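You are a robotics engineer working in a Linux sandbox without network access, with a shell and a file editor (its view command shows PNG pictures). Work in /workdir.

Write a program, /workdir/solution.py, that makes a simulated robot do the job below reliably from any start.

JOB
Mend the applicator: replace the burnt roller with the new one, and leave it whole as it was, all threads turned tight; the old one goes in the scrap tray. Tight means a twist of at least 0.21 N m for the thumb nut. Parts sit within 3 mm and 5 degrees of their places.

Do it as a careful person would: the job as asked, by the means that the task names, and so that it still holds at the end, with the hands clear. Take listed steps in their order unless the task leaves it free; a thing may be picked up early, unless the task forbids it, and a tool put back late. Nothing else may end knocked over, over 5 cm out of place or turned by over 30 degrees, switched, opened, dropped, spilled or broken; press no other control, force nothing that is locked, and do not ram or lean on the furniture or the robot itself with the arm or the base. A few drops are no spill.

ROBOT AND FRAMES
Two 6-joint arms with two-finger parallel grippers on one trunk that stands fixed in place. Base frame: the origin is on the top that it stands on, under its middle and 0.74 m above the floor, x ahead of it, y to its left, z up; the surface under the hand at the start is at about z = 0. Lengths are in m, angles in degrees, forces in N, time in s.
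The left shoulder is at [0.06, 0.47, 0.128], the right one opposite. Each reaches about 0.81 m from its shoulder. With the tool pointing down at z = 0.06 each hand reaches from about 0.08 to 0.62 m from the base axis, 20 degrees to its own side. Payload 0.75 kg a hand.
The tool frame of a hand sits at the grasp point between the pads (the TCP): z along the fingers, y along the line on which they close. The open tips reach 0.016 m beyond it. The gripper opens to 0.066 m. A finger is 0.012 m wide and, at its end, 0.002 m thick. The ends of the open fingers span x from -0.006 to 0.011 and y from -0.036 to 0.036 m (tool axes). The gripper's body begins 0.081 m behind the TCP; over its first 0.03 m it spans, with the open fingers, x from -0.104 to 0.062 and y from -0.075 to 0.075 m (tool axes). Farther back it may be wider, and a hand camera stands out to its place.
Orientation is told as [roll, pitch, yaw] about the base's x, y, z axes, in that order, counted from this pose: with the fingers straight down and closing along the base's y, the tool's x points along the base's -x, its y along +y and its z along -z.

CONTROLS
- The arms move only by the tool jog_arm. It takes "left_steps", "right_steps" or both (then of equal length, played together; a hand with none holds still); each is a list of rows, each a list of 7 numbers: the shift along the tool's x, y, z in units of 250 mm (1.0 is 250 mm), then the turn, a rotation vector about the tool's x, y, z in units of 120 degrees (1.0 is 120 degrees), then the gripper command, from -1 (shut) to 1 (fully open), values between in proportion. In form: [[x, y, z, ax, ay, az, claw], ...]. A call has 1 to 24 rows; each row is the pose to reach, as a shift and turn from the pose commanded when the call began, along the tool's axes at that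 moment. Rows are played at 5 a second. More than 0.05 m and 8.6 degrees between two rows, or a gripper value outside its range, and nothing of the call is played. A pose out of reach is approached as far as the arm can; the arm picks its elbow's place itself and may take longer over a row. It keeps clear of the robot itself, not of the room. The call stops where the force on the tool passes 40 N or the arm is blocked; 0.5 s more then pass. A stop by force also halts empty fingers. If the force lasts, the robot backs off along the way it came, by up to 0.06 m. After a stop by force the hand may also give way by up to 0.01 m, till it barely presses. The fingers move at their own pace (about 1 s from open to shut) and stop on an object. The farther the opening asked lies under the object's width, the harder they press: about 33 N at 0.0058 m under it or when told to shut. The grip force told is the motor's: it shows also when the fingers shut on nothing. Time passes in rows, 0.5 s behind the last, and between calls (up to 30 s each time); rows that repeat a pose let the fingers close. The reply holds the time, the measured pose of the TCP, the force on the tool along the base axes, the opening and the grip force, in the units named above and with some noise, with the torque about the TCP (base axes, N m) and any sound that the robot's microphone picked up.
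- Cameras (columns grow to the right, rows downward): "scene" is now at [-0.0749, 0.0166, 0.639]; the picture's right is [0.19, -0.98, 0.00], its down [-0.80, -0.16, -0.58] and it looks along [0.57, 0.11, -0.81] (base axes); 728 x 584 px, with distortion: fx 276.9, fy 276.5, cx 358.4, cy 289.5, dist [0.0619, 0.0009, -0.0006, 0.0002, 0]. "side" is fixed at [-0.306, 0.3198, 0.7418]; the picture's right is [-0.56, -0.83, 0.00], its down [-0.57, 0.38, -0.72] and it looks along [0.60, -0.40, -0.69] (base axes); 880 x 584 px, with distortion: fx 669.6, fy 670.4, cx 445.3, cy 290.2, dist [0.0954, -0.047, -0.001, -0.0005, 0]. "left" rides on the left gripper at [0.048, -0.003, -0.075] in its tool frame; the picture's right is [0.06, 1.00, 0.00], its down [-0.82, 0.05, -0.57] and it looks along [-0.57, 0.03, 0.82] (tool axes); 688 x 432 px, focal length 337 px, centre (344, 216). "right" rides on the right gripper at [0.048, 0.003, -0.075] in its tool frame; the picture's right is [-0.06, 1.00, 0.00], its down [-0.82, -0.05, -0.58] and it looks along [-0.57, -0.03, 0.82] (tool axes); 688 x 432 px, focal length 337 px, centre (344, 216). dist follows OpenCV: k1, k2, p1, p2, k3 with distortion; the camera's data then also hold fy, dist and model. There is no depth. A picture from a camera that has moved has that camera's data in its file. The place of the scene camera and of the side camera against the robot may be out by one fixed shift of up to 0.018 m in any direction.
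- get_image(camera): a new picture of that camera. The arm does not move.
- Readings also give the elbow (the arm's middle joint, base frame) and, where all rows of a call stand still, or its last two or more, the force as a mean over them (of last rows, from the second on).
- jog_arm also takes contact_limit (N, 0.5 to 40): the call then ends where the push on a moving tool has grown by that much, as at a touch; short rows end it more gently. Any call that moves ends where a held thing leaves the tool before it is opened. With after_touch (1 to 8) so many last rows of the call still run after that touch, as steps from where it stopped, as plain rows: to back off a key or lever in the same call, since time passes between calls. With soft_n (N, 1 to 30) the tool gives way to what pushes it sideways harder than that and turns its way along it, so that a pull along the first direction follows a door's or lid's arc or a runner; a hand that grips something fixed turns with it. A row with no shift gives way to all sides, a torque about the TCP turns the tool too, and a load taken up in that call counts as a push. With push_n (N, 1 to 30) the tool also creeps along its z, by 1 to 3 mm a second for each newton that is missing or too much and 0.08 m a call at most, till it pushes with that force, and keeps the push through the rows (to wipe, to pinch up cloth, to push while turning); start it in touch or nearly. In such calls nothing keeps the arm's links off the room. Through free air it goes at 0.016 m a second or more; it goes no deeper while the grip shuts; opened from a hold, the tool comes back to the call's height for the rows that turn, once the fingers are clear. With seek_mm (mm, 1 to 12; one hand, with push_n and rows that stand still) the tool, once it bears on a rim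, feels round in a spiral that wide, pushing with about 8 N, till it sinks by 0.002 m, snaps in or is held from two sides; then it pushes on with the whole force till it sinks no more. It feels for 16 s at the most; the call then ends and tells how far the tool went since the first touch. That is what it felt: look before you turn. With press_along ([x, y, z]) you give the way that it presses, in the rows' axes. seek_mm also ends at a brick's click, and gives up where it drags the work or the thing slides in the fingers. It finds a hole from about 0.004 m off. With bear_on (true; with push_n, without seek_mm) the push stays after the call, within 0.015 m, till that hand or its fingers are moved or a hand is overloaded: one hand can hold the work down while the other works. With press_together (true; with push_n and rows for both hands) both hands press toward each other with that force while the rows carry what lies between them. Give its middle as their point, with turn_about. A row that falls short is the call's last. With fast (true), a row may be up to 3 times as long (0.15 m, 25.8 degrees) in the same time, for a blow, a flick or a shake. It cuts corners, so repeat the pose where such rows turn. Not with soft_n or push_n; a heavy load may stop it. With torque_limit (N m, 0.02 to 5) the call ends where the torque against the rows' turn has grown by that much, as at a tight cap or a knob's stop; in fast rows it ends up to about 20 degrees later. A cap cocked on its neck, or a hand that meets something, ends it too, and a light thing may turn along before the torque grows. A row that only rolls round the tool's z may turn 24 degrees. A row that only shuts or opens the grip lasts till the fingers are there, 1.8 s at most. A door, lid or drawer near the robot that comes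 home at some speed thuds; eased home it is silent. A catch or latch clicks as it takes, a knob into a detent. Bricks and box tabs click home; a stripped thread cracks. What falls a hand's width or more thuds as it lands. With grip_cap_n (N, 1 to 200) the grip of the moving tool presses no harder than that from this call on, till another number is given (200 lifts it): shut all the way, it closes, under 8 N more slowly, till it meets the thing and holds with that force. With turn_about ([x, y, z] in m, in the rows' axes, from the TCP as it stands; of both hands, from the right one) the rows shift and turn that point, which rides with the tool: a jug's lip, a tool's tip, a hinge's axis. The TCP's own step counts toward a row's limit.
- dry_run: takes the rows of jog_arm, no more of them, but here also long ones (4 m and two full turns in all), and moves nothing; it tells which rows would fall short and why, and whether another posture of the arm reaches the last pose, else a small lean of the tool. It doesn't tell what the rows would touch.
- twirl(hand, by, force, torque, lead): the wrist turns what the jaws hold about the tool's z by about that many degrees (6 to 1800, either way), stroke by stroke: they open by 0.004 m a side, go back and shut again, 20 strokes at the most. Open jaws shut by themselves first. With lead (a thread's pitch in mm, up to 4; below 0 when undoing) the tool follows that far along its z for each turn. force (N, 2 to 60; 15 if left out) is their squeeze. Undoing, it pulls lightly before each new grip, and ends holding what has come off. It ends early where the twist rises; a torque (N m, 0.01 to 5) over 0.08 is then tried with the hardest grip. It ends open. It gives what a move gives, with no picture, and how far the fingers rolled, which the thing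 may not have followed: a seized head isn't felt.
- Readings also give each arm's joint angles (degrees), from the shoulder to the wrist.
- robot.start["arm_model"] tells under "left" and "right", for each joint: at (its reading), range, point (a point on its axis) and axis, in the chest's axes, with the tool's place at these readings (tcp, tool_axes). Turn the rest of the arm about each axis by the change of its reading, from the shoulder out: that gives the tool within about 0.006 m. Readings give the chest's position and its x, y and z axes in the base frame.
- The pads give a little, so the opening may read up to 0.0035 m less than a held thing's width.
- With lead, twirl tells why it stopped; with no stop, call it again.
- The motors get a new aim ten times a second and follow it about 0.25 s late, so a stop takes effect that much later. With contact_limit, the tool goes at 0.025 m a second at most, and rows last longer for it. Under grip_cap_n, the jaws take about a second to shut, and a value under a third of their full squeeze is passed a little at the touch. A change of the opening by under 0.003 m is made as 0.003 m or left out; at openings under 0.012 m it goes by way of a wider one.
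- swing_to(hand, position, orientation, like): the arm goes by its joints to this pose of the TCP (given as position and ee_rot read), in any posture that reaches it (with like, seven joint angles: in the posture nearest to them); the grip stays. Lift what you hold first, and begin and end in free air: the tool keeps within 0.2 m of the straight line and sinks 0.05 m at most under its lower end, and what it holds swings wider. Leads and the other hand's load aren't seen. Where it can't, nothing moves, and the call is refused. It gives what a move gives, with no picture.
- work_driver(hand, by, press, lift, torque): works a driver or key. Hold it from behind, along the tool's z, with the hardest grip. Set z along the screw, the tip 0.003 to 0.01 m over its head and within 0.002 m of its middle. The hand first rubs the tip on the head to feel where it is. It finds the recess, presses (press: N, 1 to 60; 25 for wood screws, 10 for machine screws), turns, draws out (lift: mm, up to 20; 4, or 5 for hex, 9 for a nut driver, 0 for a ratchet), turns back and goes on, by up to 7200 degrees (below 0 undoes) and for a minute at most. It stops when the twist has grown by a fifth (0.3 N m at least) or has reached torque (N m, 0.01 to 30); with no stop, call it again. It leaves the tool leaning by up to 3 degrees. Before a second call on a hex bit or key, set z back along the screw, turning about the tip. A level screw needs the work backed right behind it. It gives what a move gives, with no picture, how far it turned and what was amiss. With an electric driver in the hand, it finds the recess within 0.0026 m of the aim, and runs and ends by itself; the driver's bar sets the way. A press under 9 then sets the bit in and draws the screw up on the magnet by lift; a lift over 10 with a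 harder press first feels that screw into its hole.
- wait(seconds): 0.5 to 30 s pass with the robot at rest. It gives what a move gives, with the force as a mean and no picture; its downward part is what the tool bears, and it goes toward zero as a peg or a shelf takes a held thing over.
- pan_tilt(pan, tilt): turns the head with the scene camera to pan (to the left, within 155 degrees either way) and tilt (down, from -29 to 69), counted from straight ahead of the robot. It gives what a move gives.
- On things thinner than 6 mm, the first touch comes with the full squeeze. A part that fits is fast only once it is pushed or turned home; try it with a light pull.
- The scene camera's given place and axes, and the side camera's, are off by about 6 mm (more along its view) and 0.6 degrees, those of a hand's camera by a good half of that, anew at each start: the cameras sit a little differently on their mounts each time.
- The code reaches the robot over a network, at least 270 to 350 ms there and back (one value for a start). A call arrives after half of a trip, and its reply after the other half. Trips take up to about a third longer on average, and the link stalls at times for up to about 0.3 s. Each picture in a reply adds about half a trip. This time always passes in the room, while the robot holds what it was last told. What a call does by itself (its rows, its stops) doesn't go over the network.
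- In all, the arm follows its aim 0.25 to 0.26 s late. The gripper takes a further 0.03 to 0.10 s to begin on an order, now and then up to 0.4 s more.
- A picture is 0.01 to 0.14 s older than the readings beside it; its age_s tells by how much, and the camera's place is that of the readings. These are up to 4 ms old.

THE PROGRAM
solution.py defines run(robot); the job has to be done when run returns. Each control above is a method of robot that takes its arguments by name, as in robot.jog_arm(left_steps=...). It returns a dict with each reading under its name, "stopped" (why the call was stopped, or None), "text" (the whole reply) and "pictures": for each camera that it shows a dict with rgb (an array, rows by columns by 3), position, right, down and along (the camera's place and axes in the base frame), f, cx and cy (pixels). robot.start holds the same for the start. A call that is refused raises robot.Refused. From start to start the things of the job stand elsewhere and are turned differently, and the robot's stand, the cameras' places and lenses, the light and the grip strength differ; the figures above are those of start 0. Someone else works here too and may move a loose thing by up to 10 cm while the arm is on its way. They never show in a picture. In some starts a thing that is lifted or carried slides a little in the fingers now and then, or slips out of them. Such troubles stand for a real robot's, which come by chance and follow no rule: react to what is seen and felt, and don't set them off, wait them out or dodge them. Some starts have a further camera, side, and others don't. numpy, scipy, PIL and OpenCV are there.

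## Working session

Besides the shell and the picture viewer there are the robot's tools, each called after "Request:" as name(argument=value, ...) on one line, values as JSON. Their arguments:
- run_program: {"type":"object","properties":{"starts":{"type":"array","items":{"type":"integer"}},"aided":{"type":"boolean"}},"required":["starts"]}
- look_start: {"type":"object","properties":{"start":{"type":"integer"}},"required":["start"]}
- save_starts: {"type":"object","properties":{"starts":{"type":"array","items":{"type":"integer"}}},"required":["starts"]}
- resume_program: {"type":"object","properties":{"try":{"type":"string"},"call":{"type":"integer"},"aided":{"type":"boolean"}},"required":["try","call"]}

Start 0 reads:
time: 0.0
left_position: [0.2768, 0.0866, 0.2931]
left_ee_rot: [0.6, 0.4, 0.0]
left_force: [0.7, 0.0, -0.6]
left_moment: [0.02, 0.01, -0.02]
left_grip_width: 0.0659
left_grasp_force: 0.1
left_joint angles: [60.5, 20.8, 0.0, 48.7, 0.1, 111.3, 60.5]
left_elbow: [0.1399, 0.329, 0.3869]
right_position: [0.3039, -0.181, 0.2697]
right_ee_rot: [-0.4, 0.5, 0.0]
right_force: [0.0, -0.3, -1.1]
right_moment: [0.0, -0.03, 0.01]
right_grip_width: 0.0659
right_grasp_force: 0.0
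right_joint angles: [49.7, 4.8, 0.0, 76.1, 0.2, 99.8, 49.7]
right_elbow: [0.115, -0.406, 0.4222]
chest position: [0.0001, 0.0001, 0.128]
chest axes: [[1.0, 0.0, 0.0], [0.0, 1.0, 0.0], [0.0, 0.0, 1.0]]
head pan, tilt: [11.0, 54.3]
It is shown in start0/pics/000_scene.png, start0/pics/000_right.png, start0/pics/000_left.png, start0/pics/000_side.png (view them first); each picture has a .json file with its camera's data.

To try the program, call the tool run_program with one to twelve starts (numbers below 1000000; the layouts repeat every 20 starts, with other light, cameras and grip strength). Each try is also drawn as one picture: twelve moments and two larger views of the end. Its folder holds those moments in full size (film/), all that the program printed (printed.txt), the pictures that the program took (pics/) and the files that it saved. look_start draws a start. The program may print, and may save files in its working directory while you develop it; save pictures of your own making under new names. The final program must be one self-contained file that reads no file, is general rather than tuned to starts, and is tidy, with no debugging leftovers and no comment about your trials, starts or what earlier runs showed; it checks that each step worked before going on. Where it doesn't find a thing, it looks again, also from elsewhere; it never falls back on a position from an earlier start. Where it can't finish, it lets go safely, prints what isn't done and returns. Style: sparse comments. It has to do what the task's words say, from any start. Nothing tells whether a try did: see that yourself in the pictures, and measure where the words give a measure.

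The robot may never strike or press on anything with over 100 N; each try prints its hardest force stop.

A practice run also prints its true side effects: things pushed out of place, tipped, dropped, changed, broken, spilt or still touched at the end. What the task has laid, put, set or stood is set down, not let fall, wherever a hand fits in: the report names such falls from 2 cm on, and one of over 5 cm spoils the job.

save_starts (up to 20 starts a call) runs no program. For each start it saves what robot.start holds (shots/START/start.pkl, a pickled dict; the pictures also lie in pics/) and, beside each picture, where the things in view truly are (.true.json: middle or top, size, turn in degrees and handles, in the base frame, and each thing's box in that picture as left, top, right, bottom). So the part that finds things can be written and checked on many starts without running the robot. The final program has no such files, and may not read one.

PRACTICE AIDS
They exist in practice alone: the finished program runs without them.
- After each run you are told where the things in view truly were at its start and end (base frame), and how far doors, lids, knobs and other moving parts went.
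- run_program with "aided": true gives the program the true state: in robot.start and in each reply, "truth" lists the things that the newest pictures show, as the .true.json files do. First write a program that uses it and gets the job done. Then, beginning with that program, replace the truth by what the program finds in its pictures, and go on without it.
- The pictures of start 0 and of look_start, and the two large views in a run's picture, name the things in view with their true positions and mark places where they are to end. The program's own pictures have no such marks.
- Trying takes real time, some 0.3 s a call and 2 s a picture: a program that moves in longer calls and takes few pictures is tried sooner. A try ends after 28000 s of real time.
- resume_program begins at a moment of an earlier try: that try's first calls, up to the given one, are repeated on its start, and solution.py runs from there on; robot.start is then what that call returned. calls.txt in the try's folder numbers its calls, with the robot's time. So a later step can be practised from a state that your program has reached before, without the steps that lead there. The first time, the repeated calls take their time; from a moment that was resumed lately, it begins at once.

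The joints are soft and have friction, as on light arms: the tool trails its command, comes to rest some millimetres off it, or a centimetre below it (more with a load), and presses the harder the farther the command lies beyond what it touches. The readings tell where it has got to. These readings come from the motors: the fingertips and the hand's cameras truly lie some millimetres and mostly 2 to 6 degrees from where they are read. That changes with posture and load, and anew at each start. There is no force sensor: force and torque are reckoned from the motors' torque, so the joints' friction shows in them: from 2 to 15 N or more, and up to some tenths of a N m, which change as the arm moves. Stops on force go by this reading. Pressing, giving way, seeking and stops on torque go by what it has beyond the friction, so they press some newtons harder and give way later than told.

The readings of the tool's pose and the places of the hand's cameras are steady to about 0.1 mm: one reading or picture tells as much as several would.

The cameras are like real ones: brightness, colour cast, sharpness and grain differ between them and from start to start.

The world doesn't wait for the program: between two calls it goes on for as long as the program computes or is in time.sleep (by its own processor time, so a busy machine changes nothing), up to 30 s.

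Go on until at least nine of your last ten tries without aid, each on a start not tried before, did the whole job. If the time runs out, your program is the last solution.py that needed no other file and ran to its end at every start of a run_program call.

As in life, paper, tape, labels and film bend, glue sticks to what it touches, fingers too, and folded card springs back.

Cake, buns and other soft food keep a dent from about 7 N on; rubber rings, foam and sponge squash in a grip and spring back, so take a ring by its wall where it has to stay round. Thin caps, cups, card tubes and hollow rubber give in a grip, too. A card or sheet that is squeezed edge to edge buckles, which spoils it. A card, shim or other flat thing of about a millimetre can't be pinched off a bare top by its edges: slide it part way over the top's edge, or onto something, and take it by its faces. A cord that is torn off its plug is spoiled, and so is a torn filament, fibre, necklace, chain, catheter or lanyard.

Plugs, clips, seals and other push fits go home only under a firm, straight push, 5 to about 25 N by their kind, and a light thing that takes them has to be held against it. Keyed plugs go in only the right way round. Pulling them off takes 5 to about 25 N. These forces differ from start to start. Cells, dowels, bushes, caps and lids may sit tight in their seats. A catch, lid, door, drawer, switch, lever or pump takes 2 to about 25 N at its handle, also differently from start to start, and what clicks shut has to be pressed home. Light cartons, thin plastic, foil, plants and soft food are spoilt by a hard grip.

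```bash
cd /workdir; ls -laR . | head -50; cat start0/pics/*.json; nproc; free -g; python3 -V
```

```text
.:
total 16
drwxr-xr-x  4 agent agent 4096 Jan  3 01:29 .
drwxr-xr-x 22 root  root  4096 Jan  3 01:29 ..
drwxr-xr-x  2 agent agent 4096 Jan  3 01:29 pics
drwxr-xr-x  3 agent agent 4096 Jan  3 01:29 start0

./pics:
total 8
drwxr-xr-x 2 agent agent 4096 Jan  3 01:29 .
drwxr-xr-x 4 agent agent 4096 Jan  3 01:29 ..

./start0:
total 12
drwxr-xr-x 3 agent agent 4096 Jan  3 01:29 .
drwxr-xr-x 4 agent agent 4096 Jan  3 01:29 ..
drwxr-xr-x 2 agent agent 4096 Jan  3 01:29 pics

./start0/pics:
total 2068
drwxr-xr-x 2 agent agent   4096 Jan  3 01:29 .
drwxr-xr-x 3 agent agent   4096 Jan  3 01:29 ..
-rw-r--r-- 1 agent agent    196 Jan  1  1970 000_left.json
-rw-r--r-- 1 agent agent 456828 Jan  1  1970 000_left.png
-rw-r--r-- 1 agent agent    199 Jan  1  1970 000_right.json
-rw-r--r-- 1 agent agent 351762 Jan  1  1970 000_right.png
-rw-r--r-- 1 agent agent    276 Jan  1  1970 000_scene.json
-rw-r--r-- 1 agent agent 625132 Jan  1  1970 000_scene.png
-rw-r--r-- 1 agent agent    276 Jan  1  1970 000_side.json
-rw-r--r-- 1 agent agent 653527 Jan  1  1970 000_side.png
{"position": [0.2283, 0.0839, 0.3683], "right": [-0.0596, 0.9982, 0.0105], "down": [0.8201, 0.043, 0.5706], "along": [0.569, 0.0426, -0.8212], "f": 336.7, "cx": 344.0, "cy": 216.0, "age_s": 0.099}{"position": [0.2571, -0.1777, 0.3452], "right": [0.0592, 0.9982, -0.0083], "down": [0.821, -0.0439, 0.5692], "along": [0.5678, -0.0406, -0.8222], "f": 336.7, "cx": 344.0, "cy": 216.0, "age_s": 0.08}{"position": [-0.0749, 0.0166, 0.639], "right": [0.1912, -0.9815, 0.0], "down": [-0.7974, -0.1553, -0.5832], "along": [0.5724, 0.1115, -0.8124], "f": 276.9, "cx": 358.4, "cy": 289.5, "fy": 276.5, "dist": [0.0619, 0.0009, -0.0006, 0.0002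, 0], "model": "radial", "age_s": 0.091}{"position": [-0.306, 0.3198, 0.7418], "right": [-0.5563, -0.831, 0.0], "down": [-0.5743, 0.3845, -0.7227], "along": [0.6006, -0.4021, -0.6911], "f": 669.6, "cx": 445.3, "cy": 290.2, "fy": 670.4, "dist": [0.0954, -0.047, -0.001, -0.0005, 0], "model": "radial", "age_s": 0.088}2
               total        used        free      shared  buff/cache   available
Mem:               3           0           3           0           0           3
Swap:              0           0           0
Python 3.13.15
```

View /workdir/start0/pics/000_scene.png

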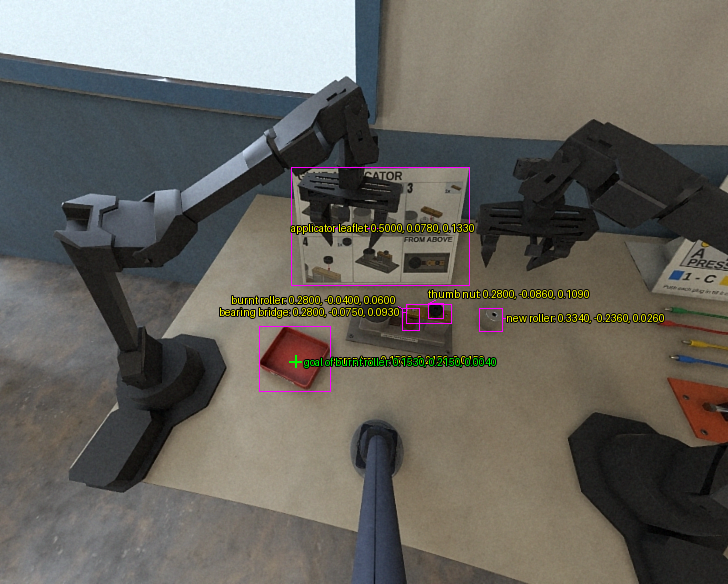

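View /workdir/start0/pics/000_right.png

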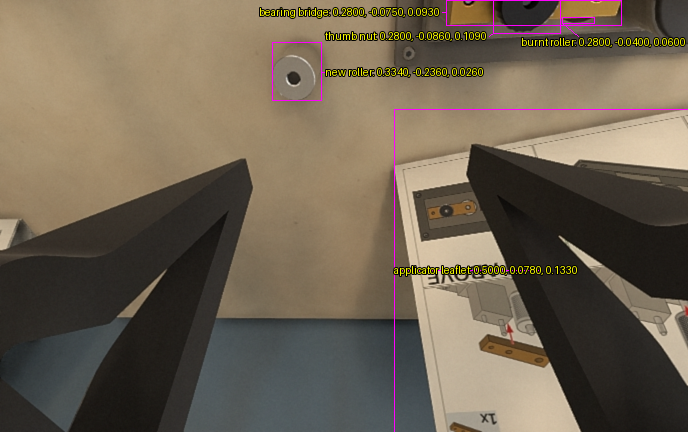

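View /workdir/start0/pics/000_left.png

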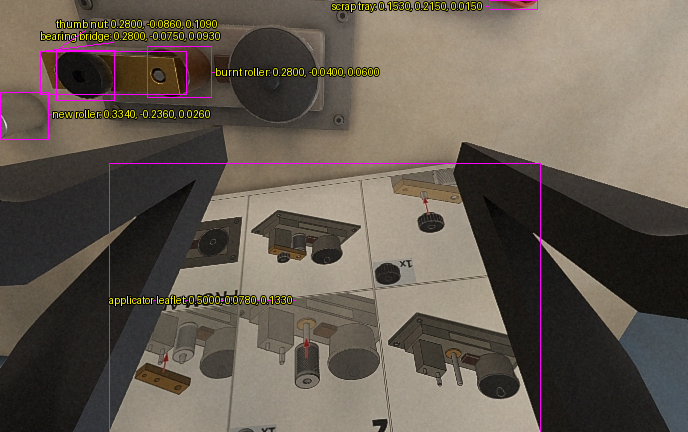

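View /workdir/start0/pics/000_side.png

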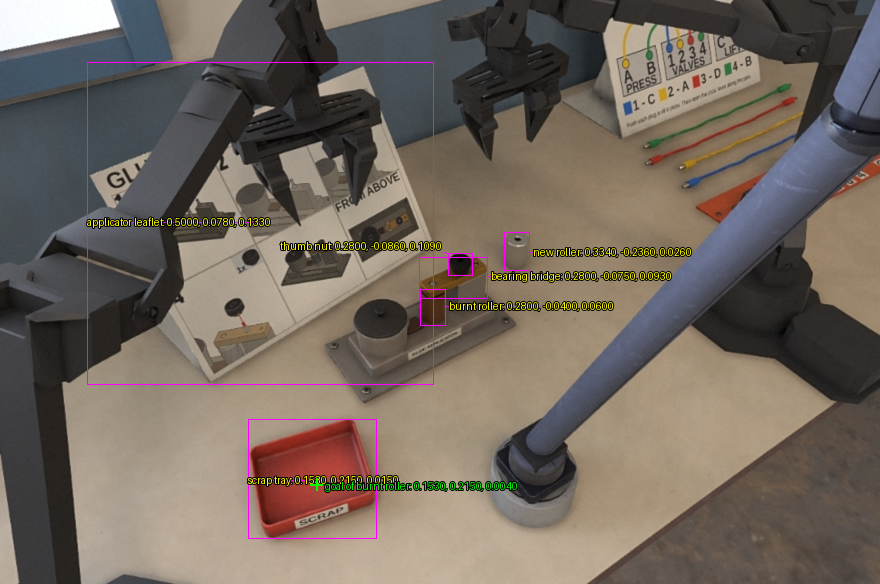

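Request:
save_starts(starts=[0,1,2,3,4,5,6,7,8,9,10,11,12,13,14,15,16,17,18,19])

```text
shots/0: start.pkl, pics/000_scene.true.json, pics/000_right.true.json, pics/000_left.true.json, pics/000_side.true.json
shots/1: start.pkl, pics/000_scene.true.json, pics/000_right.true.json, pics/000_left.true.json, pics/000_side.true.json
shots/2: start.pkl, pics/000_scene.true.json, pics/000_right.true.json, pics/000_left.true.json, pics/000_side.true.json
shots/3: start.pkl, pics/000_scene.true.json, pics/000_right.true.json, pics/000_left.true.json, pics/000_side.true.json
shots/4: start.pkl, pics/000_scene.true.json, pics/000_right.true.json, pics/000_left.true.json, pics/000_side.true.json
shots/5: start.pkl, pics/000_scene.true.json, pics/000_right.true.json, pics/000_left.true.json, pics/000_side.true.json
shots/6: start.pkl, pics/000_scene.true.json, pics/000_right.true.json, pics/000_left.true.json, pics/000_side.true.json
shots/7: start.pkl, pics/000_scene.true.json, pics/000_right.true.json, pics/000_left.true.json, pics/000_side.true.json
shots/8: start.pkl, pics/000_scene.true.json, pics/000_right.true.json, pics/000_left.true.json, pics/000_side.true.json
shots/9: start.pkl, pics/000_scene.true.json, pics/000_right.true.json, pics/000_left.true.json, pics/000_side.true.json
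shots/10: start.pkl, pics/000_scene.true.json, pics/000_right.true.json, pics/000_left.true.json, pics/000_side.true.json
shots/11: start.pkl, pics/000_scene.true.json, pics/000_right.true.json, pics/000_left.true.json, pics/000_side.true.json
shots/12: start.pkl, pics/000_scene.true.json, pics/000_right.true.json, pics/000_left.true.json, pics/000_side.true.json
shots/13: start.pkl, pics/000_scene.true.json, pics/000_right.true.json, pics/000_left.true.json, pics/000_side.true.json
shots/14: start.pkl, pics/000_scene.true.json, pics/000_right.true.json, pics/000_left.true.json, pics/000_side.true.json
shots/15: start.pkl, pics/000_scene.true.json, pics/000_right.true.json, pics/000_left.true.json, pics/000_side.true.json
shots/16: start.pkl, pics/000_scene.true.json, pics/000_right.true.json, pics/000_left.true.json, pics/000_side.true.json
shots/17: start.pkl, pics/000_scene.true.json, pics/000_right.true.json, pics/000_left.true.json, pics/000_side.true.json
shots/18: start.pkl, pics/000_scene.true.json, pics/000_right.true.json, pics/000_left.true.json, pics/000_side.true.json
shots/19: start.pkl, pics/000_scene.true.json, pics/000_right.true.json, pics/000_left.true.json, pics/000_side.true.json
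```

```bash
cd /workdir; ls shots/0 shots/0/pics; cat shots/0/pics/000_scene.true.json; echo; python3 -c "
import pickle
d=pickle.load(open('shots/0/start.pkl','rb'))
for k,v in d.items():
    if k=='pictures':
        for c,p in v.items(): print(c,{a:(b if a!='rgb' else b.shape) for a,b in p.items()})
    else: print(k,repr(v))
"; pip list 2>/dev/null
```

```text
shots/0:
pics
start.pkl

shots/0/pics:
000_left.json
000_left.png
000_left.true.json
000_right.json
000_right.png
000_right.true.json
000_scene.json
000_scene.png
000_scene.true.json
000_side.json
000_side.png
000_side.true.json
{"time_s": 0.0, "things": [{"name": "new roller", "centre": [0.334, -0.236, 0.026], "size": [0.036, 0.036, 0.052], "yaw": 151.0, "tilt": 0, "foot_top_z": [0.0, 0.052], "box": [479, 308, 502, 331]}, {"name": "bearing bridge", "centre": [0.28, -0.075, 0.093], "size": [0.098, 0.026, 0.012], "yaw": -90.0, "tilt": 0, "foot_top_z": [0.087, 0.099], "box": [406, 304, 451, 323]}, {"name": "thumb nut", "centre": [0.28, -0.086, 0.109], "size": [0.032, 0.032, 0.02], "yaw": -90.0, "tilt": 0, "foot_top_z": [0.099, 0.119], "box": [428, 303, 443, 318]}, {"name": "burnt roller", "centre": [0.28, -0.04, 0.06], "size": [0.036, 0.036, 0.052], "yaw": -90.0, "tilt": 0, "foot_top_z": [0.034, 0.086], "box": [402, 308, 419, 330]}, {"name": "scrap tray", "top": [0.153, 0.215, 0.004], "size": [0.124, 0.104], "yaw": -104.0}, {"name": "applicator leaflet", "centre": [0.5, 0.078, 0.133], "size": [0.42, 0.193, 0.265], "yaw": -79.0, "tilt": 0, "foot_top_z": [0.0, 0.265], "box": [291, 167, 469, 285]}, {"name": "scrap tray", "centre": [0.153, 0.215, 0.015], "size": [0.13, 0.11, 0.03], "yaw": -104.0, "tilt": 0, "foot_top_z": [0.0, 0.03], "box": [259, 326, 330, 391]}]}
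stopped None
text 'time: 0.0\nleft_position: [0.2768, 0.0866, 0.2931]\nleft_ee_rot: [0.6, 0.4, 0.0]\nleft_force: [0.7, 0.0, -0.6]\nleft_moment: [0.02, 0.01, -0.02]\nleft_grip_width: 0.0659\nleft_grasp_force: 0.1\nleft_joint angles: [60.5, 20.8, 0.0, 48.7, 0.1, 111.3, 60.5]\nleft_elbow: [0.1399, 0.329, 0.3869]\nright_position: [0.3039, -0.181, 0.2697]\nright_ee_rot: [-0.4, 0.5, 0.0]\nright_force: [0.0, -0.3, -1.1]\nright_moment: [0.0, -0.03, 0.01]\nright_grip_width: 0.0659\nright_grasp_force: 0.0\nright_joint angles: [49.7, 4.8, 0.0, 76.1, 0.2, 99.8, 49.7]\nright_elbow: [0.115, -0.406, 0.4222]\nchest position: [0.0001, 0.0001, 0.128]\nchest axes: [[1.0, 0.0, 0.0], [0.0, 1.0, 0.0], [0.0, 0.0, 1.0]]\nhead pan, tilt: [11.0, 54.3]'
time 0.0
left_position [0.2768, 0.0866, 0.2931]
left_ee_rot [0.6, 0.4, 0.0]
left_force [0.7, 0.0, -0.6]
left_moment [0.02, 0.01, -0.02]
left_grip_width 0.0659
left_grasp_force 0.1
left_joint angles [60.5, 20.8, 0.0, 48.7, 0.1, 111.3, 60.5]
left_elbow [0.1399, 0.329, 0.3869]
right_position [0.3039, -0.181, 0.2697]
right_ee_rot [-0.4, 0.5, 0.0]
right_force [0.0, -0.3, -1.1]
right_moment [0.0, -0.03, 0.01]
right_grip_width 0.0659
right_grasp_force 0.0
right_joint angles [49.7, 4.8, 0.0, 76.1, 0.2, 99.8, 49.7]
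right_elbow [0.115, -0.406, 0.4222]
chest position [0.0001, 0.0001, 0.128]
chest axes [[1.0, 0.0, 0.0], [0.0, 1.0, 0.0], [0.0, 0.0, 1.0]]
head pan, tilt [11.0, 54.3]
scene {'position': array([-0.0749,  0.0166,  0.639 ]), 'right': array([ 0.1912, -0.9815,  0.    ]), 'down': array([-0.7974, -0.1553, -0.5832]), 'along': array([ 0.5724,  0.1115, -0.8124]), 'f': 276.9, 'cx': 358.4, 'cy': 289.5, 'fy': 276.5, 'dist': array([ 0.0619,  0.0009, -0.0006,  0.0002,  0.    ]), 'model': 'radial', 'age_s': 0.091, 'rgb': (584, 728, 3)}
right {'position': array([ 0.2571, -0.1777,  0.3452]), 'right': array([ 0.0592,  0.9982, -0.0083]), 'down': array([ 0.821 , -0.0439,  0.5692]), 'along': array([ 0.5678, -0.0406, -0.8222]), 'f': 336.7, 'cx': 344.0, 'cy': 216.0, 'age_s': 0.08, 'rgb': (432, 688, 3)}
left {'position': array([0.2283, 0.0839, 0.3683]), 'right': array([-0.0596,  0.9982,  0.0105]), 'down': array([0.8201, 0.043 , 0.5706]), 'along': array([ 0.569 ,  0.0426, -0.8212]), 'f': 336.7, 'cx': 344.0, 'cy': 216.0, 'age_s': 0.099, 'rgb': (432, 688, 3)}
side {'position': array([-0.306 ,  0.3198,  0.7418]), 'right': array([-0.5563, -0.831 ,  0.    ]), 'down': array([-0.5743,  0.3845, -0.7227]), 'along': array([ 0.6006, -0.4021, -0.6911]), 'f': 669.6, 'cx': 445.3, 'cy': 290.2, 'fy': 670.4, 'dist': array([ 0.0954, -0.047 , -0.001 , -0.0005,  0.    ]), 'model': 'radial', 'age_s': 0.088, 'rgb': (584, 880, 3)}
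arm_model {'left': {'at': [60.48, 20.78, 0.01, 48.68, 0.11, 111.31, 60.46], 'range': [[-175.0, 175.0], [-104.0, 70.0], [0.0, 0.0], [2.0, 178.0], [-175.0, 175.0], [-105.0, 126.0], [-175.0, 175.0]], 'point': [[0.06, 0.47, -0.048], [0.06, 0.47, 0.0], [0.06, 0.47, 0.0], [0.1399, 0.3289, 0.2594], [0.2322, 0.166, 0.3295], [0.2783, 0.0845, 0.3646], [0.2775, 0.0856, 0.2599]], 'axis': [[0.0, 0.0, -1.0], [0.8702, 0.4928, 0.0], [0.0, 0.0, 0.0], [0.8702, 0.4928, 0.0], [-0.4614, 0.8149, -0.3508], [0.8705, 0.4922, -0.0017], [0.0082, -0.011, 0.9999]], 'slides': [False, False, False, False, False, False, False], 'tcp': [0.2768, 0.0867, 0.1649], 'tool_axes': [[-1.0, 0.0001, 0.0074], [0.0002, 0.9999, 0.011], [-0.0074, 0.011, -0.9999]]}, 'right': {'at': [49.73, 4.78, 0.0, 76.11, 0.15, 99.79, 49.68], 'range': [[-175.0, 175.0], [-104.0, 70.0], [0.0, 0.0], [2.0, 178.0], [-175.0, 175.0], [-105.0, 126.0], [-175.0, 175.0]], 'point': [[0.06, -0.47, -0.048], [0.06, -0.47, 0.0], [0.06, -0.47, 0.0], [0.1145, -0.4057, 0.294], [0.2421, -0.255, 0.3257], [0.306, -0.1796, 0.3416], [0.305, -0.1804, 0.2368]], 'axis': [[0.0, 0.0, 1.0], [-0.763, 0.6464, 0.0], [0.0, 0.0, 0.0], [-0.763, 0.6464, 0.0], [0.6382, 0.7534, 0.1584], [-0.7633, 0.646, 0.0026], [-0.0095, -0.0072, -0.9999]], 'slides': [False, False, False, False, False, False, False], 'tcp': [0.3041, -0.1811, 0.1418], 'tool_axes': [[-1.0, -0.0005, 0.0087], [-0.0006, 1.0, -0.0072], [-0.0087, -0.0072, -0.9999]]}}
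```

```bash
cd /workdir; python3 -c "
import pickle,json,glob
for s in range(20):
    d=pickle.load(open(f'shots/{s}/start.pkl','rb'))
    print('==',s,list(d['pictures'].keys()),d['left_position'],d['right_position'],d['head pan, tilt'],d['pictures']['scene']['position'],d['pictures']['scene']['f'], d['arm_model']['left']['point'][0],d['arm_model']['right']['point'][0], d['chest position'])
    seen={}
    for f in glob.glob(f'shots/{s}/pics/*.true.json'):
        for t in json.load(open(f))['things']:
            if 'centre' in t: seen[t['name']]=t
    for n in sorted(seen):
        t=seen[n];print('   ',n,t['centre'],t['size'],t['yaw'])
"; python3 -c "
import cv2,scipy,numpy;print(cv2.__version__,scipy.__version__,numpy.__version__)"; python3 -c "import matplotlib"; python3 -c "import mujoco"
```

```text
== 0 ['scene', 'right', 'left', 'side'] [0.2768, 0.0866, 0.2931] [0.3039, -0.181, 0.2697] [11.0, 54.3] [-0.0749  0.0166  0.639 ] 276.9 [0.06, 0.47, -0.048] [0.06, -0.47, -0.048] [0.0001, 0.0001, 0.128]
    applicator leaflet [0.5, 0.078, 0.133] [0.42, 0.193, 0.265] -79.0
    bearing bridge [0.28, -0.075, 0.093] [0.098, 0.026, 0.012] -90.0
    burnt roller [0.28, -0.04, 0.06] [0.036, 0.036, 0.052] -90.0
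    new roller [0.334, -0.236, 0.026] [0.036, 0.036, 0.052] 151.0
    scrap tray [0.153, 0.215, 0.015] [0.13, 0.11, 0.03] -104.0
    thumb nut [0.28, -0.086, 0.109] [0.032, 0.032, 0.02] -90.0
== 1 ['scene', 'right', 'left', 'side'] [0.3398, 0.1015, 0.2682] [0.336, -0.2497, 0.2696] [-1.8, 68.8] [-0.0955 -0.002   0.6199] 295.6 [0.06, 0.47, -0.048] [0.06, -0.47, -0.048] [-0.0, -0.0002, 0.1281]
    applicator leaflet [0.455, -0.173, 0.133] [0.42, 0.193, 0.265] -93.0
    bearing bridge [0.28, -0.075, 0.093] [0.098, 0.026, 0.012] -90.0
    burnt roller [0.28, -0.04, 0.06] [0.036, 0.036, 0.052] -90.0
    new roller [0.19, -0.222, 0.026] [0.036, 0.036, 0.052] 37.0
    scrap tray [0.198, 0.196, 0.015] [0.13, 0.11, 0.03] -82.0
    thumb nut [0.28, -0.086, 0.109] [0.032, 0.032, 0.02] -90.0
== 2 ['scene', 'right', 'left', 'side'] [0.3337, 0.1211, 0.2679] [0.317, -0.1585, 0.2686] [-2.3, 63.5] [-0.0869 -0.0029  0.6262] 261.0 [0.06, 0.47, -0.048] [0.06, -0.47, -0.048] [-0.0001, 0.0001, 0.1281]
    applicator leaflet [0.567, 0.093, 0.133] [0.42, 0.193, 0.265] -91.0
    bearing bridge [0.28, -0.025, 0.093] [0.098, 0.026, 0.012] -90.0
    burnt roller [0.28, 0.01, 0.06] [0.036, 0.036, 0.052] -90.0
    new roller [0.325, -0.265, 0.026] [0.036, 0.036, 0.052] 16.0
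    scrap tray [0.159, 0.186, 0.015] [0.13, 0.11, 0.03] -124.0
    thumb nut [0.28, -0.036, 0.109] [0.032, 0.032, 0.02] -90.0
== 3 ['scene', 'right', 'left', 'side'] [0.3418, 0.0955, 0.2678] [0.3599, -0.2645, 0.2689] [9.8, 55.2] [-0.0757  0.0145  0.6378] 348.8 [0.06, 0.47, -0.048] [0.06, -0.47, -0.048] [-0.0, -0.0, 0.1278]
    applicator leaflet [0.472, -0.036, 0.133] [0.42, 0.193, 0.265] -92.0
    bearing bridge [0.18, -0.075, 0.093] [0.098, 0.026, 0.012] -90.0
    burnt roller [0.18, -0.04, 0.06] [0.036, 0.036, 0.052] -90.0
    new roller [0.298, -0.224, 0.026] [0.036, 0.036, 0.052] -58.0
    scrap tray [0.228, 0.222, 0.015] [0.13, 0.11, 0.03] -122.0
    thumb nut [0.18, -0.086, 0.109] [0.032, 0.032, 0.02] -90.0
== 4 ['scene', 'right', 'left', 'side'] [0.2645, 0.1197, 0.301] [0.3256, -0.1387, 0.2692] [14.4, 60.1] [-0.084   0.0194  0.6307] 303.8 [0.06, 0.47, -0.048] [0.06, -0.47, -0.048] [-0.0, -0.0001, 0.128]
    applicator leaflet [0.593, -0.004, 0.133] [0.42, 0.193, 0.265] -97.0
    bearing bridge [0.28, -0.025, 0.093] [0.098, 0.026, 0.012] -90.0
    burnt roller [0.28, 0.01, 0.06] [0.036, 0.036, 0.052] -90.0
    new roller [0.384, -0.148, 0.026] [0.036, 0.036, 0.052] 155.0
    scrap tray [0.167, 0.286, 0.015] [0.13, 0.11, 0.03] -117.0
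    thumb nut [0.28, -0.036, 0.109] [0.032, 0.032, 0.02] -90.0
== 5 ['scene', 'right', 'left', 'side'] [0.2788, 0.2195, 0.3195] [0.2871, -0.042, 0.2678] [16.1, 63.8] [-0.0902  0.0201  0.6258] 270.9 [0.06, 0.47, -0.048] [0.06, -0.47, -0.048] [-0.0002, -0.0001, 0.1281]
    applicator leaflet [0.623, 0.088, 0.133] [0.42, 0.193, 0.265] -82.0
    bearing bridge [0.33, 0.025, 0.093] [0.098, 0.026, 0.012] -90.0
    burnt roller [0.33, 0.06, 0.06] [0.036, 0.036, 0.052] -90.0
    new roller [0.223, -0.028, 0.026] [0.036, 0.036, 0.052] 75.0
    scrap tray [0.327, 0.338, 0.015] [0.13, 0.11, 0.03] -75.0
    thumb nut [0.33, 0.014, 0.109] [0.032, 0.032, 0.02] -90.0
== 6 ['scene', 'right', 'left', 'side'] [0.2727, 0.0999, 0.2932] [0.2958, -0.1949, 0.2682] [9.8, 49.3] [-0.0682  0.0159  0.647 ] 263.6 [0.06, 0.47, -0.048] [0.06, -0.47, -0.048] [-0.0, -0.0, 0.1279]
    applicator leaflet [0.473, 0.037, 0.133] [0.42, 0.193, 0.265] -91.0
    bearing bridge [0.28, -0.075, 0.093] [0.098, 0.026, 0.012] -90.0
    burnt roller [0.28, -0.04, 0.06] [0.036, 0.036, 0.052] -90.0
    new roller [0.264, -0.206, 0.026] [0.036, 0.036, 0.052] -175.0
    scrap tray [0.241, 0.249, 0.015] [0.13, 0.11, 0.03] -101.0
    thumb nut [0.28, -0.086, 0.109] [0.032, 0.032, 0.02] -90.0
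== 7 ['scene', 'right', 'left', 'side'] [0.3126, 0.1684, 0.2691] [0.2865, -0.0473, 0.2675] [21.6, 66.6] [-0.0966  0.0251  0.6225] 335.3 [0.06, 0.47, -0.048] [0.06, -0.47, -0.048] [0.0001, 0.0001, 0.128]
    applicator leaflet [0.448, -0.089, 0.133] [0.42, 0.193, 0.265] -80.0
    bearing bridge [0.23, -0.025, 0.093] [0.098, 0.026, 0.012] -90.0
    burnt roller [0.23, 0.01, 0.06] [0.036, 0.036, 0.052] -90.0
    new roller [0.112, -0.057, 0.026] [0.036, 0.036, 0.052] 33.0
    scrap tray [0.171, 0.282, 0.015] [0.13, 0.11, 0.03] -105.0
    thumb nut [0.23, -0.036, 0.109] [0.032, 0.032, 0.02] -90.0
== 8 ['scene', 'right', 'left', 'side'] [0.2835, 0.0639, 0.2681] [0.2902, -0.204, 0.311] [12.2, 66.5] [-0.0932  0.0144  0.6226] 361.4 [0.06, 0.47, -0.048] [0.06, -0.47, -0.048] [-0.0001, 0.0002, 0.1279]
    applicator leaflet [0.539, 0.036, 0.133] [0.42, 0.193, 0.265] -70.0
    bearing bridge [0.28, -0.075, 0.093] [0.098, 0.026, 0.012] -90.0
    burnt roller [0.28, -0.04, 0.06] [0.036, 0.036, 0.052] -90.0
    new roller [0.209, -0.2, 0.026] [0.036, 0.036, 0.052] 129.0
    scrap tray [0.255, 0.204, 0.015] [0.13, 0.11, 0.03] -77.0
    thumb nut [0.28, -0.086, 0.109] [0.032, 0.032, 0.02] -90.0
== 9 ['scene', 'right', 'left', 'side'] [0.3133, 0.1664, 0.2948] [0.3385, -0.1057, 0.2679] [4.3, 59.4] [-0.0808  0.006   0.6317] 352.1 [0.06, 0.47, -0.048] [0.06, -0.47, -0.048] [0.0, 0.0, 0.1278]
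    applicator leaflet [0.542, 0.085, 0.133] [0.42, 0.193, 0.265] -94.0
    bearing bridge [0.23, -0.075, 0.093] [0.098, 0.026, 0.012] -90.0
    burnt roller [0.23, -0.04, 0.06] [0.036, 0.036, 0.052] -90.0
    new roller [0.339, 0.062, 0.026] [0.036, 0.036, 0.052] 139.0
    scrap tray [0.32, 0.237, 0.015] [0.13, 0.11, 0.03] -119.0
    thumb nut [0.23, -0.086, 0.109] [0.032, 0.032, 0.02] -90.0
== 10 ['scene', 'right', 'left', 'side'] [0.3081, 0.1752, 0.2693] [0.2817, -0.0703, 0.2676] [12.5, 54.0] [-0.0749  0.0188  0.6395] 270.4 [0.06, 0.47, -0.048] [0.06, -0.47, -0.048] [-0.0002, 0.0001, 0.1279]
    applicator leaflet [0.562, 0.008, 0.133] [0.42, 0.193, 0.265] -86.0
    bearing bridge [0.28, -0.025, 0.093] [0.098, 0.026, 0.012] -90.0
    burnt roller [0.28, 0.01, 0.06] [0.036, 0.036, 0.052] -90.0
    new roller [0.097, -0.004, 0.026] [0.036, 0.036, 0.052] 153.0
    scrap tray [0.34, 0.311, 0.015] [0.13, 0.11, 0.03] -77.0
    thumb nut [0.28, -0.036, 0.109] [0.032, 0.032, 0.02] -90.0
== 11 ['scene', 'right', 'left', 'side'] [0.3392, 0.1045, 0.2686] [0.2943, -0.1984, 0.2689] [2.1, 61.0] [-0.0829  0.0029  0.6296] 260.8 [0.06, 0.47, -0.048] [0.06, -0.47, -0.048] [0.0001, -0.0002, 0.1282]
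    applicator leaflet [0.469, 0.041, 0.133] [0.42, 0.193, 0.265] -95.0
    bearing bridge [0.23, -0.075, 0.093] [0.098, 0.026, 0.012] -90.0
    burnt roller [0.23, -0.04, 0.06] [0.036, 0.036, 0.052] -90.0
    new roller [0.349, -0.231, 0.026] [0.036, 0.036, 0.052] -160.0
    scrap tray [0.206, 0.249, 0.015] [0.13, 0.11, 0.03] -76.0
    thumb nut [0.23, -0.086, 0.109] [0.032, 0.032, 0.02] -90.0
== 12 ['scene', 'right', 'left', 'side'] [0.3328, 0.1228, 0.2684] [0.3079, -0.1755, 0.2684] [7.2, 61.5] [-0.0842  0.0095  0.629 ] 269.0 [0.06, 0.47, -0.048] [0.06, -0.47, -0.048] [-0.0001, -0.0001, 0.1282]
    applicator leaflet [0.545, 0.016, 0.133] [0.42, 0.193, 0.265] -97.0
    bearing bridge [0.28, -0.075, 0.093] [0.098, 0.026, 0.012] -90.0
    burnt roller [0.28, -0.04, 0.06] [0.036, 0.036, 0.052] -90.0
    new roller [0.124, -0.061, 0.026] [0.036, 0.036, 0.052] 85.0
    scrap tray [0.285, 0.223, 0.015] [0.13, 0.11, 0.03] -98.0
    thumb nut [0.28, -0.086, 0.109] [0.032, 0.032, 0.02] -90.0
== 13 ['scene', 'right', 'left', 'side'] [0.2636, 0.1226, 0.3092] [0.3126, -0.1664, 0.2693] [9.8, 63.0] [-0.087   0.0127  0.6269] 281.3 [0.06, 0.47, -0.048] [0.06, -0.47, -0.048] [-0.0001, -0.0002, 0.128]
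    applicator leaflet [0.559, -0.139, 0.133] [0.42, 0.193, 0.265] -83.0
    bearing bridge [0.28, -0.075, 0.093] [0.098, 0.026, 0.012] -90.0
    burnt roller [0.28, -0.04, 0.06] [0.036, 0.036, 0.052] -90.0
    new roller [0.038, -0.13, 0.026] [0.036, 0.036, 0.052] 144.0
    scrap tray [0.356, 0.253, 0.015] [0.13, 0.11, 0.03] -67.0
    thumb nut [0.28, -0.086, 0.109] [0.032, 0.032, 0.02] -90.0
== 14 ['scene', 'right', 'left', 'side'] [0.2803, 0.0763, 0.2962] [0.3402, -0.2441, 0.2689] [-2.1, 58.8] [-0.0797 -0.003   0.6326] 263.6 [0.06, 0.47, -0.048] [0.06, -0.47, -0.048] [0.0002, -0.0001, 0.128]
    applicator leaflet [0.484, 0.01, 0.133] [0.42, 0.193, 0.265] -84.0
    bearing bridge [0.28, -0.075, 0.093] [0.098, 0.026, 0.012] -90.0
    burnt roller [0.28, -0.04, 0.06] [0.036, 0.036, 0.052] -90.0
    new roller [0.259, -0.234, 0.026] [0.036, 0.036, 0.052] -48.0
    scrap tray [0.287, 0.258, 0.015] [0.13, 0.11, 0.03] -87.0
    thumb nut [0.28, -0.086, 0.109] [0.032, 0.032, 0.02] -90.0
== 15 ['scene', 'right', 'left', 'side'] [0.3088, 0.1745, 0.269] [0.2691, -0.1095, 0.3077] [2.8, 55.4] [-0.0748  0.0041  0.6375] 340.4 [0.06, 0.47, -0.048] [0.06, -0.47, -0.048] [0.0, 0.0001, 0.1281]
    applicator leaflet [0.601, 0.14, 0.133] [0.42, 0.193, 0.265] -86.0
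    bearing bridge [0.33, -0.025, 0.093] [0.098, 0.026, 0.012] -90.0
    burnt roller [0.33, 0.01, 0.06] [0.036, 0.036, 0.052] -90.0
    new roller [0.133, -0.158, 0.026] [0.036, 0.036, 0.052] 156.0
    scrap tray [0.387, 0.28, 0.015] [0.13, 0.11, 0.03] -101.0
    thumb nut [0.33, -0.036, 0.109] [0.032, 0.032, 0.02] -90.0
== 16 ['scene', 'right', 'left', 'side'] [0.3122, 0.1689, 0.2686] [0.3357, -0.1135, 0.2677] [2.5, 60.5] [-0.0822  0.0034  0.6303] 353.1 [0.06, 0.47, -0.048] [0.06, -0.47, -0.048] [0.0001, 0.0, 0.1279]
    applicator leaflet [0.612, 0.072, 0.133] [0.42, 0.193, 0.265] -104.0
    bearing bridge [0.33, -0.025, 0.093] [0.098, 0.026, 0.012] -90.0
    burnt roller [0.33, 0.01, 0.06] [0.036, 0.036, 0.052] -90.0
    new roller [0.411, -0.178, 0.026] [0.036, 0.036, 0.052] -147.0
    scrap tray [0.194, 0.188, 0.015] [0.13, 0.11, 0.03] -101.0
    thumb nut [0.33, -0.036, 0.109] [0.032, 0.032, 0.02] -90.0
== 17 ['scene', 'right', 'left', 'side'] [0.3095, 0.1726, 0.3012] [0.2878, -0.0407, 0.2672] [18.6, 47.2] [-0.0693  0.0306  0.6503] 260.3 [0.06, 0.47, -0.048] [0.06, -0.47, -0.048] [0.0002, 0.0001, 0.1279]
    applicator leaflet [0.59, -0.011, 0.133] [0.42, 0.193, 0.265] -88.0
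    bearing bridge [0.28, -0.025, 0.093] [0.098, 0.026, 0.012] -90.0
    burnt roller [0.28, 0.01, 0.06] [0.036, 0.036, 0.052] -90.0
    new roller [0.403, 0.047, 0.026] [0.036, 0.036, 0.052] 18.0
    scrap tray [0.356, 0.294, 0.015] [0.13, 0.11, 0.03] -88.0
    thumb nut [0.28, -0.036, 0.109] [0.032, 0.032, 0.02] -90.0
== 18 ['scene', 'right', 'left', 'side'] [0.3402, 0.1012, 0.2677] [0.3183, -0.1557, 0.2681] [3.6, 61.6] [-0.084   0.0048  0.6288] 317.3 [0.06, 0.47, -0.048] [0.06, -0.47, -0.048] [0.0001, 0.0001, 0.1281]
    applicator leaflet [0.56, 0.031, 0.133] [0.42, 0.193, 0.265] -106.0
    bearing bridge [0.28, -0.075, 0.093] [0.098, 0.026, 0.012] -90.0
    burnt roller [0.28, -0.04, 0.06] [0.036, 0.036, 0.052] -90.0
    new roller [0.317, -0.299, 0.026] [0.036, 0.036, 0.052] 35.0
    scrap tray [0.309, 0.255, 0.015] [0.13, 0.11, 0.03] -122.0
    thumb nut [0.28, -0.086, 0.109] [0.032, 0.032, 0.02] -90.0
== 19 ['scene', 'right', 'left', 'side'] [0.2834, 0.0628, 0.2683] [0.3115, -0.1699, 0.2692] [5.6, 52.4] [-0.0712  0.0087  0.642 ] 335.7 [0.06, 0.47, -0.048] [0.06, -0.47, -0.048] [0.0001, 0.0, 0.128]
    applicator leaflet [0.585, 0.003, 0.133] [0.42, 0.193, 0.265] -100.0
    bearing bridge [0.28, -0.075, 0.093] [0.098, 0.026, 0.012] -90.0
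    burnt roller [0.28, -0.04, 0.06] [0.036, 0.036, 0.052] -90.0
    new roller [0.313, -0.234, 0.026] [0.036, 0.036, 0.052] -136.0
    scrap tray [0.256, 0.21, 0.015] [0.13, 0.11, 0.03] -87.0
    thumb nut [0.28, -0.086, 0.109] [0.032, 0.032, 0.02] -90.0
4.12.0 1.16.1 2.3.5Traceback (most recent call last):
  File "<string>", line 1, in <module>
    import matplotlib
ModuleNotFoundError: No module named 'matplotlib'
```

```bash
cd /workdir; mkdir -p dev; python3 -c "
import cv2,numpy as np
for k in range(2):
    ims=[cv2.imread(f'shots/{s}/pics/000_scene.png') for s in range(10*k,10*k+10)]
    print([i.shape for i in ims])
    ims=[cv2.resize(i,(640,512)) for i in ims]
    ims+= [np.zeros_like(ims[0])]*2
    cv2.imwrite(f'dev/m{k}.png',np.vstack([np.hstack(ims[3*r:3*r+3]) for r in range(4)]))
"
```

```text
[(584, 728, 3), (584, 728, 3), (584, 728, 3), (584, 728, 3), (584, 728, 3), (584, 728, 3), (584, 728, 3), (584, 728, 3), (584, 728, 3), (584, 728, 3)]
[(584, 728, 3), (584, 728, 3), (584, 728, 3), (584, 728, 3), (584, 728, 3), (584, 728, 3), (584, 728, 3), (584, 728, 3), (584, 728, 3), (584, 728, 3)]
```

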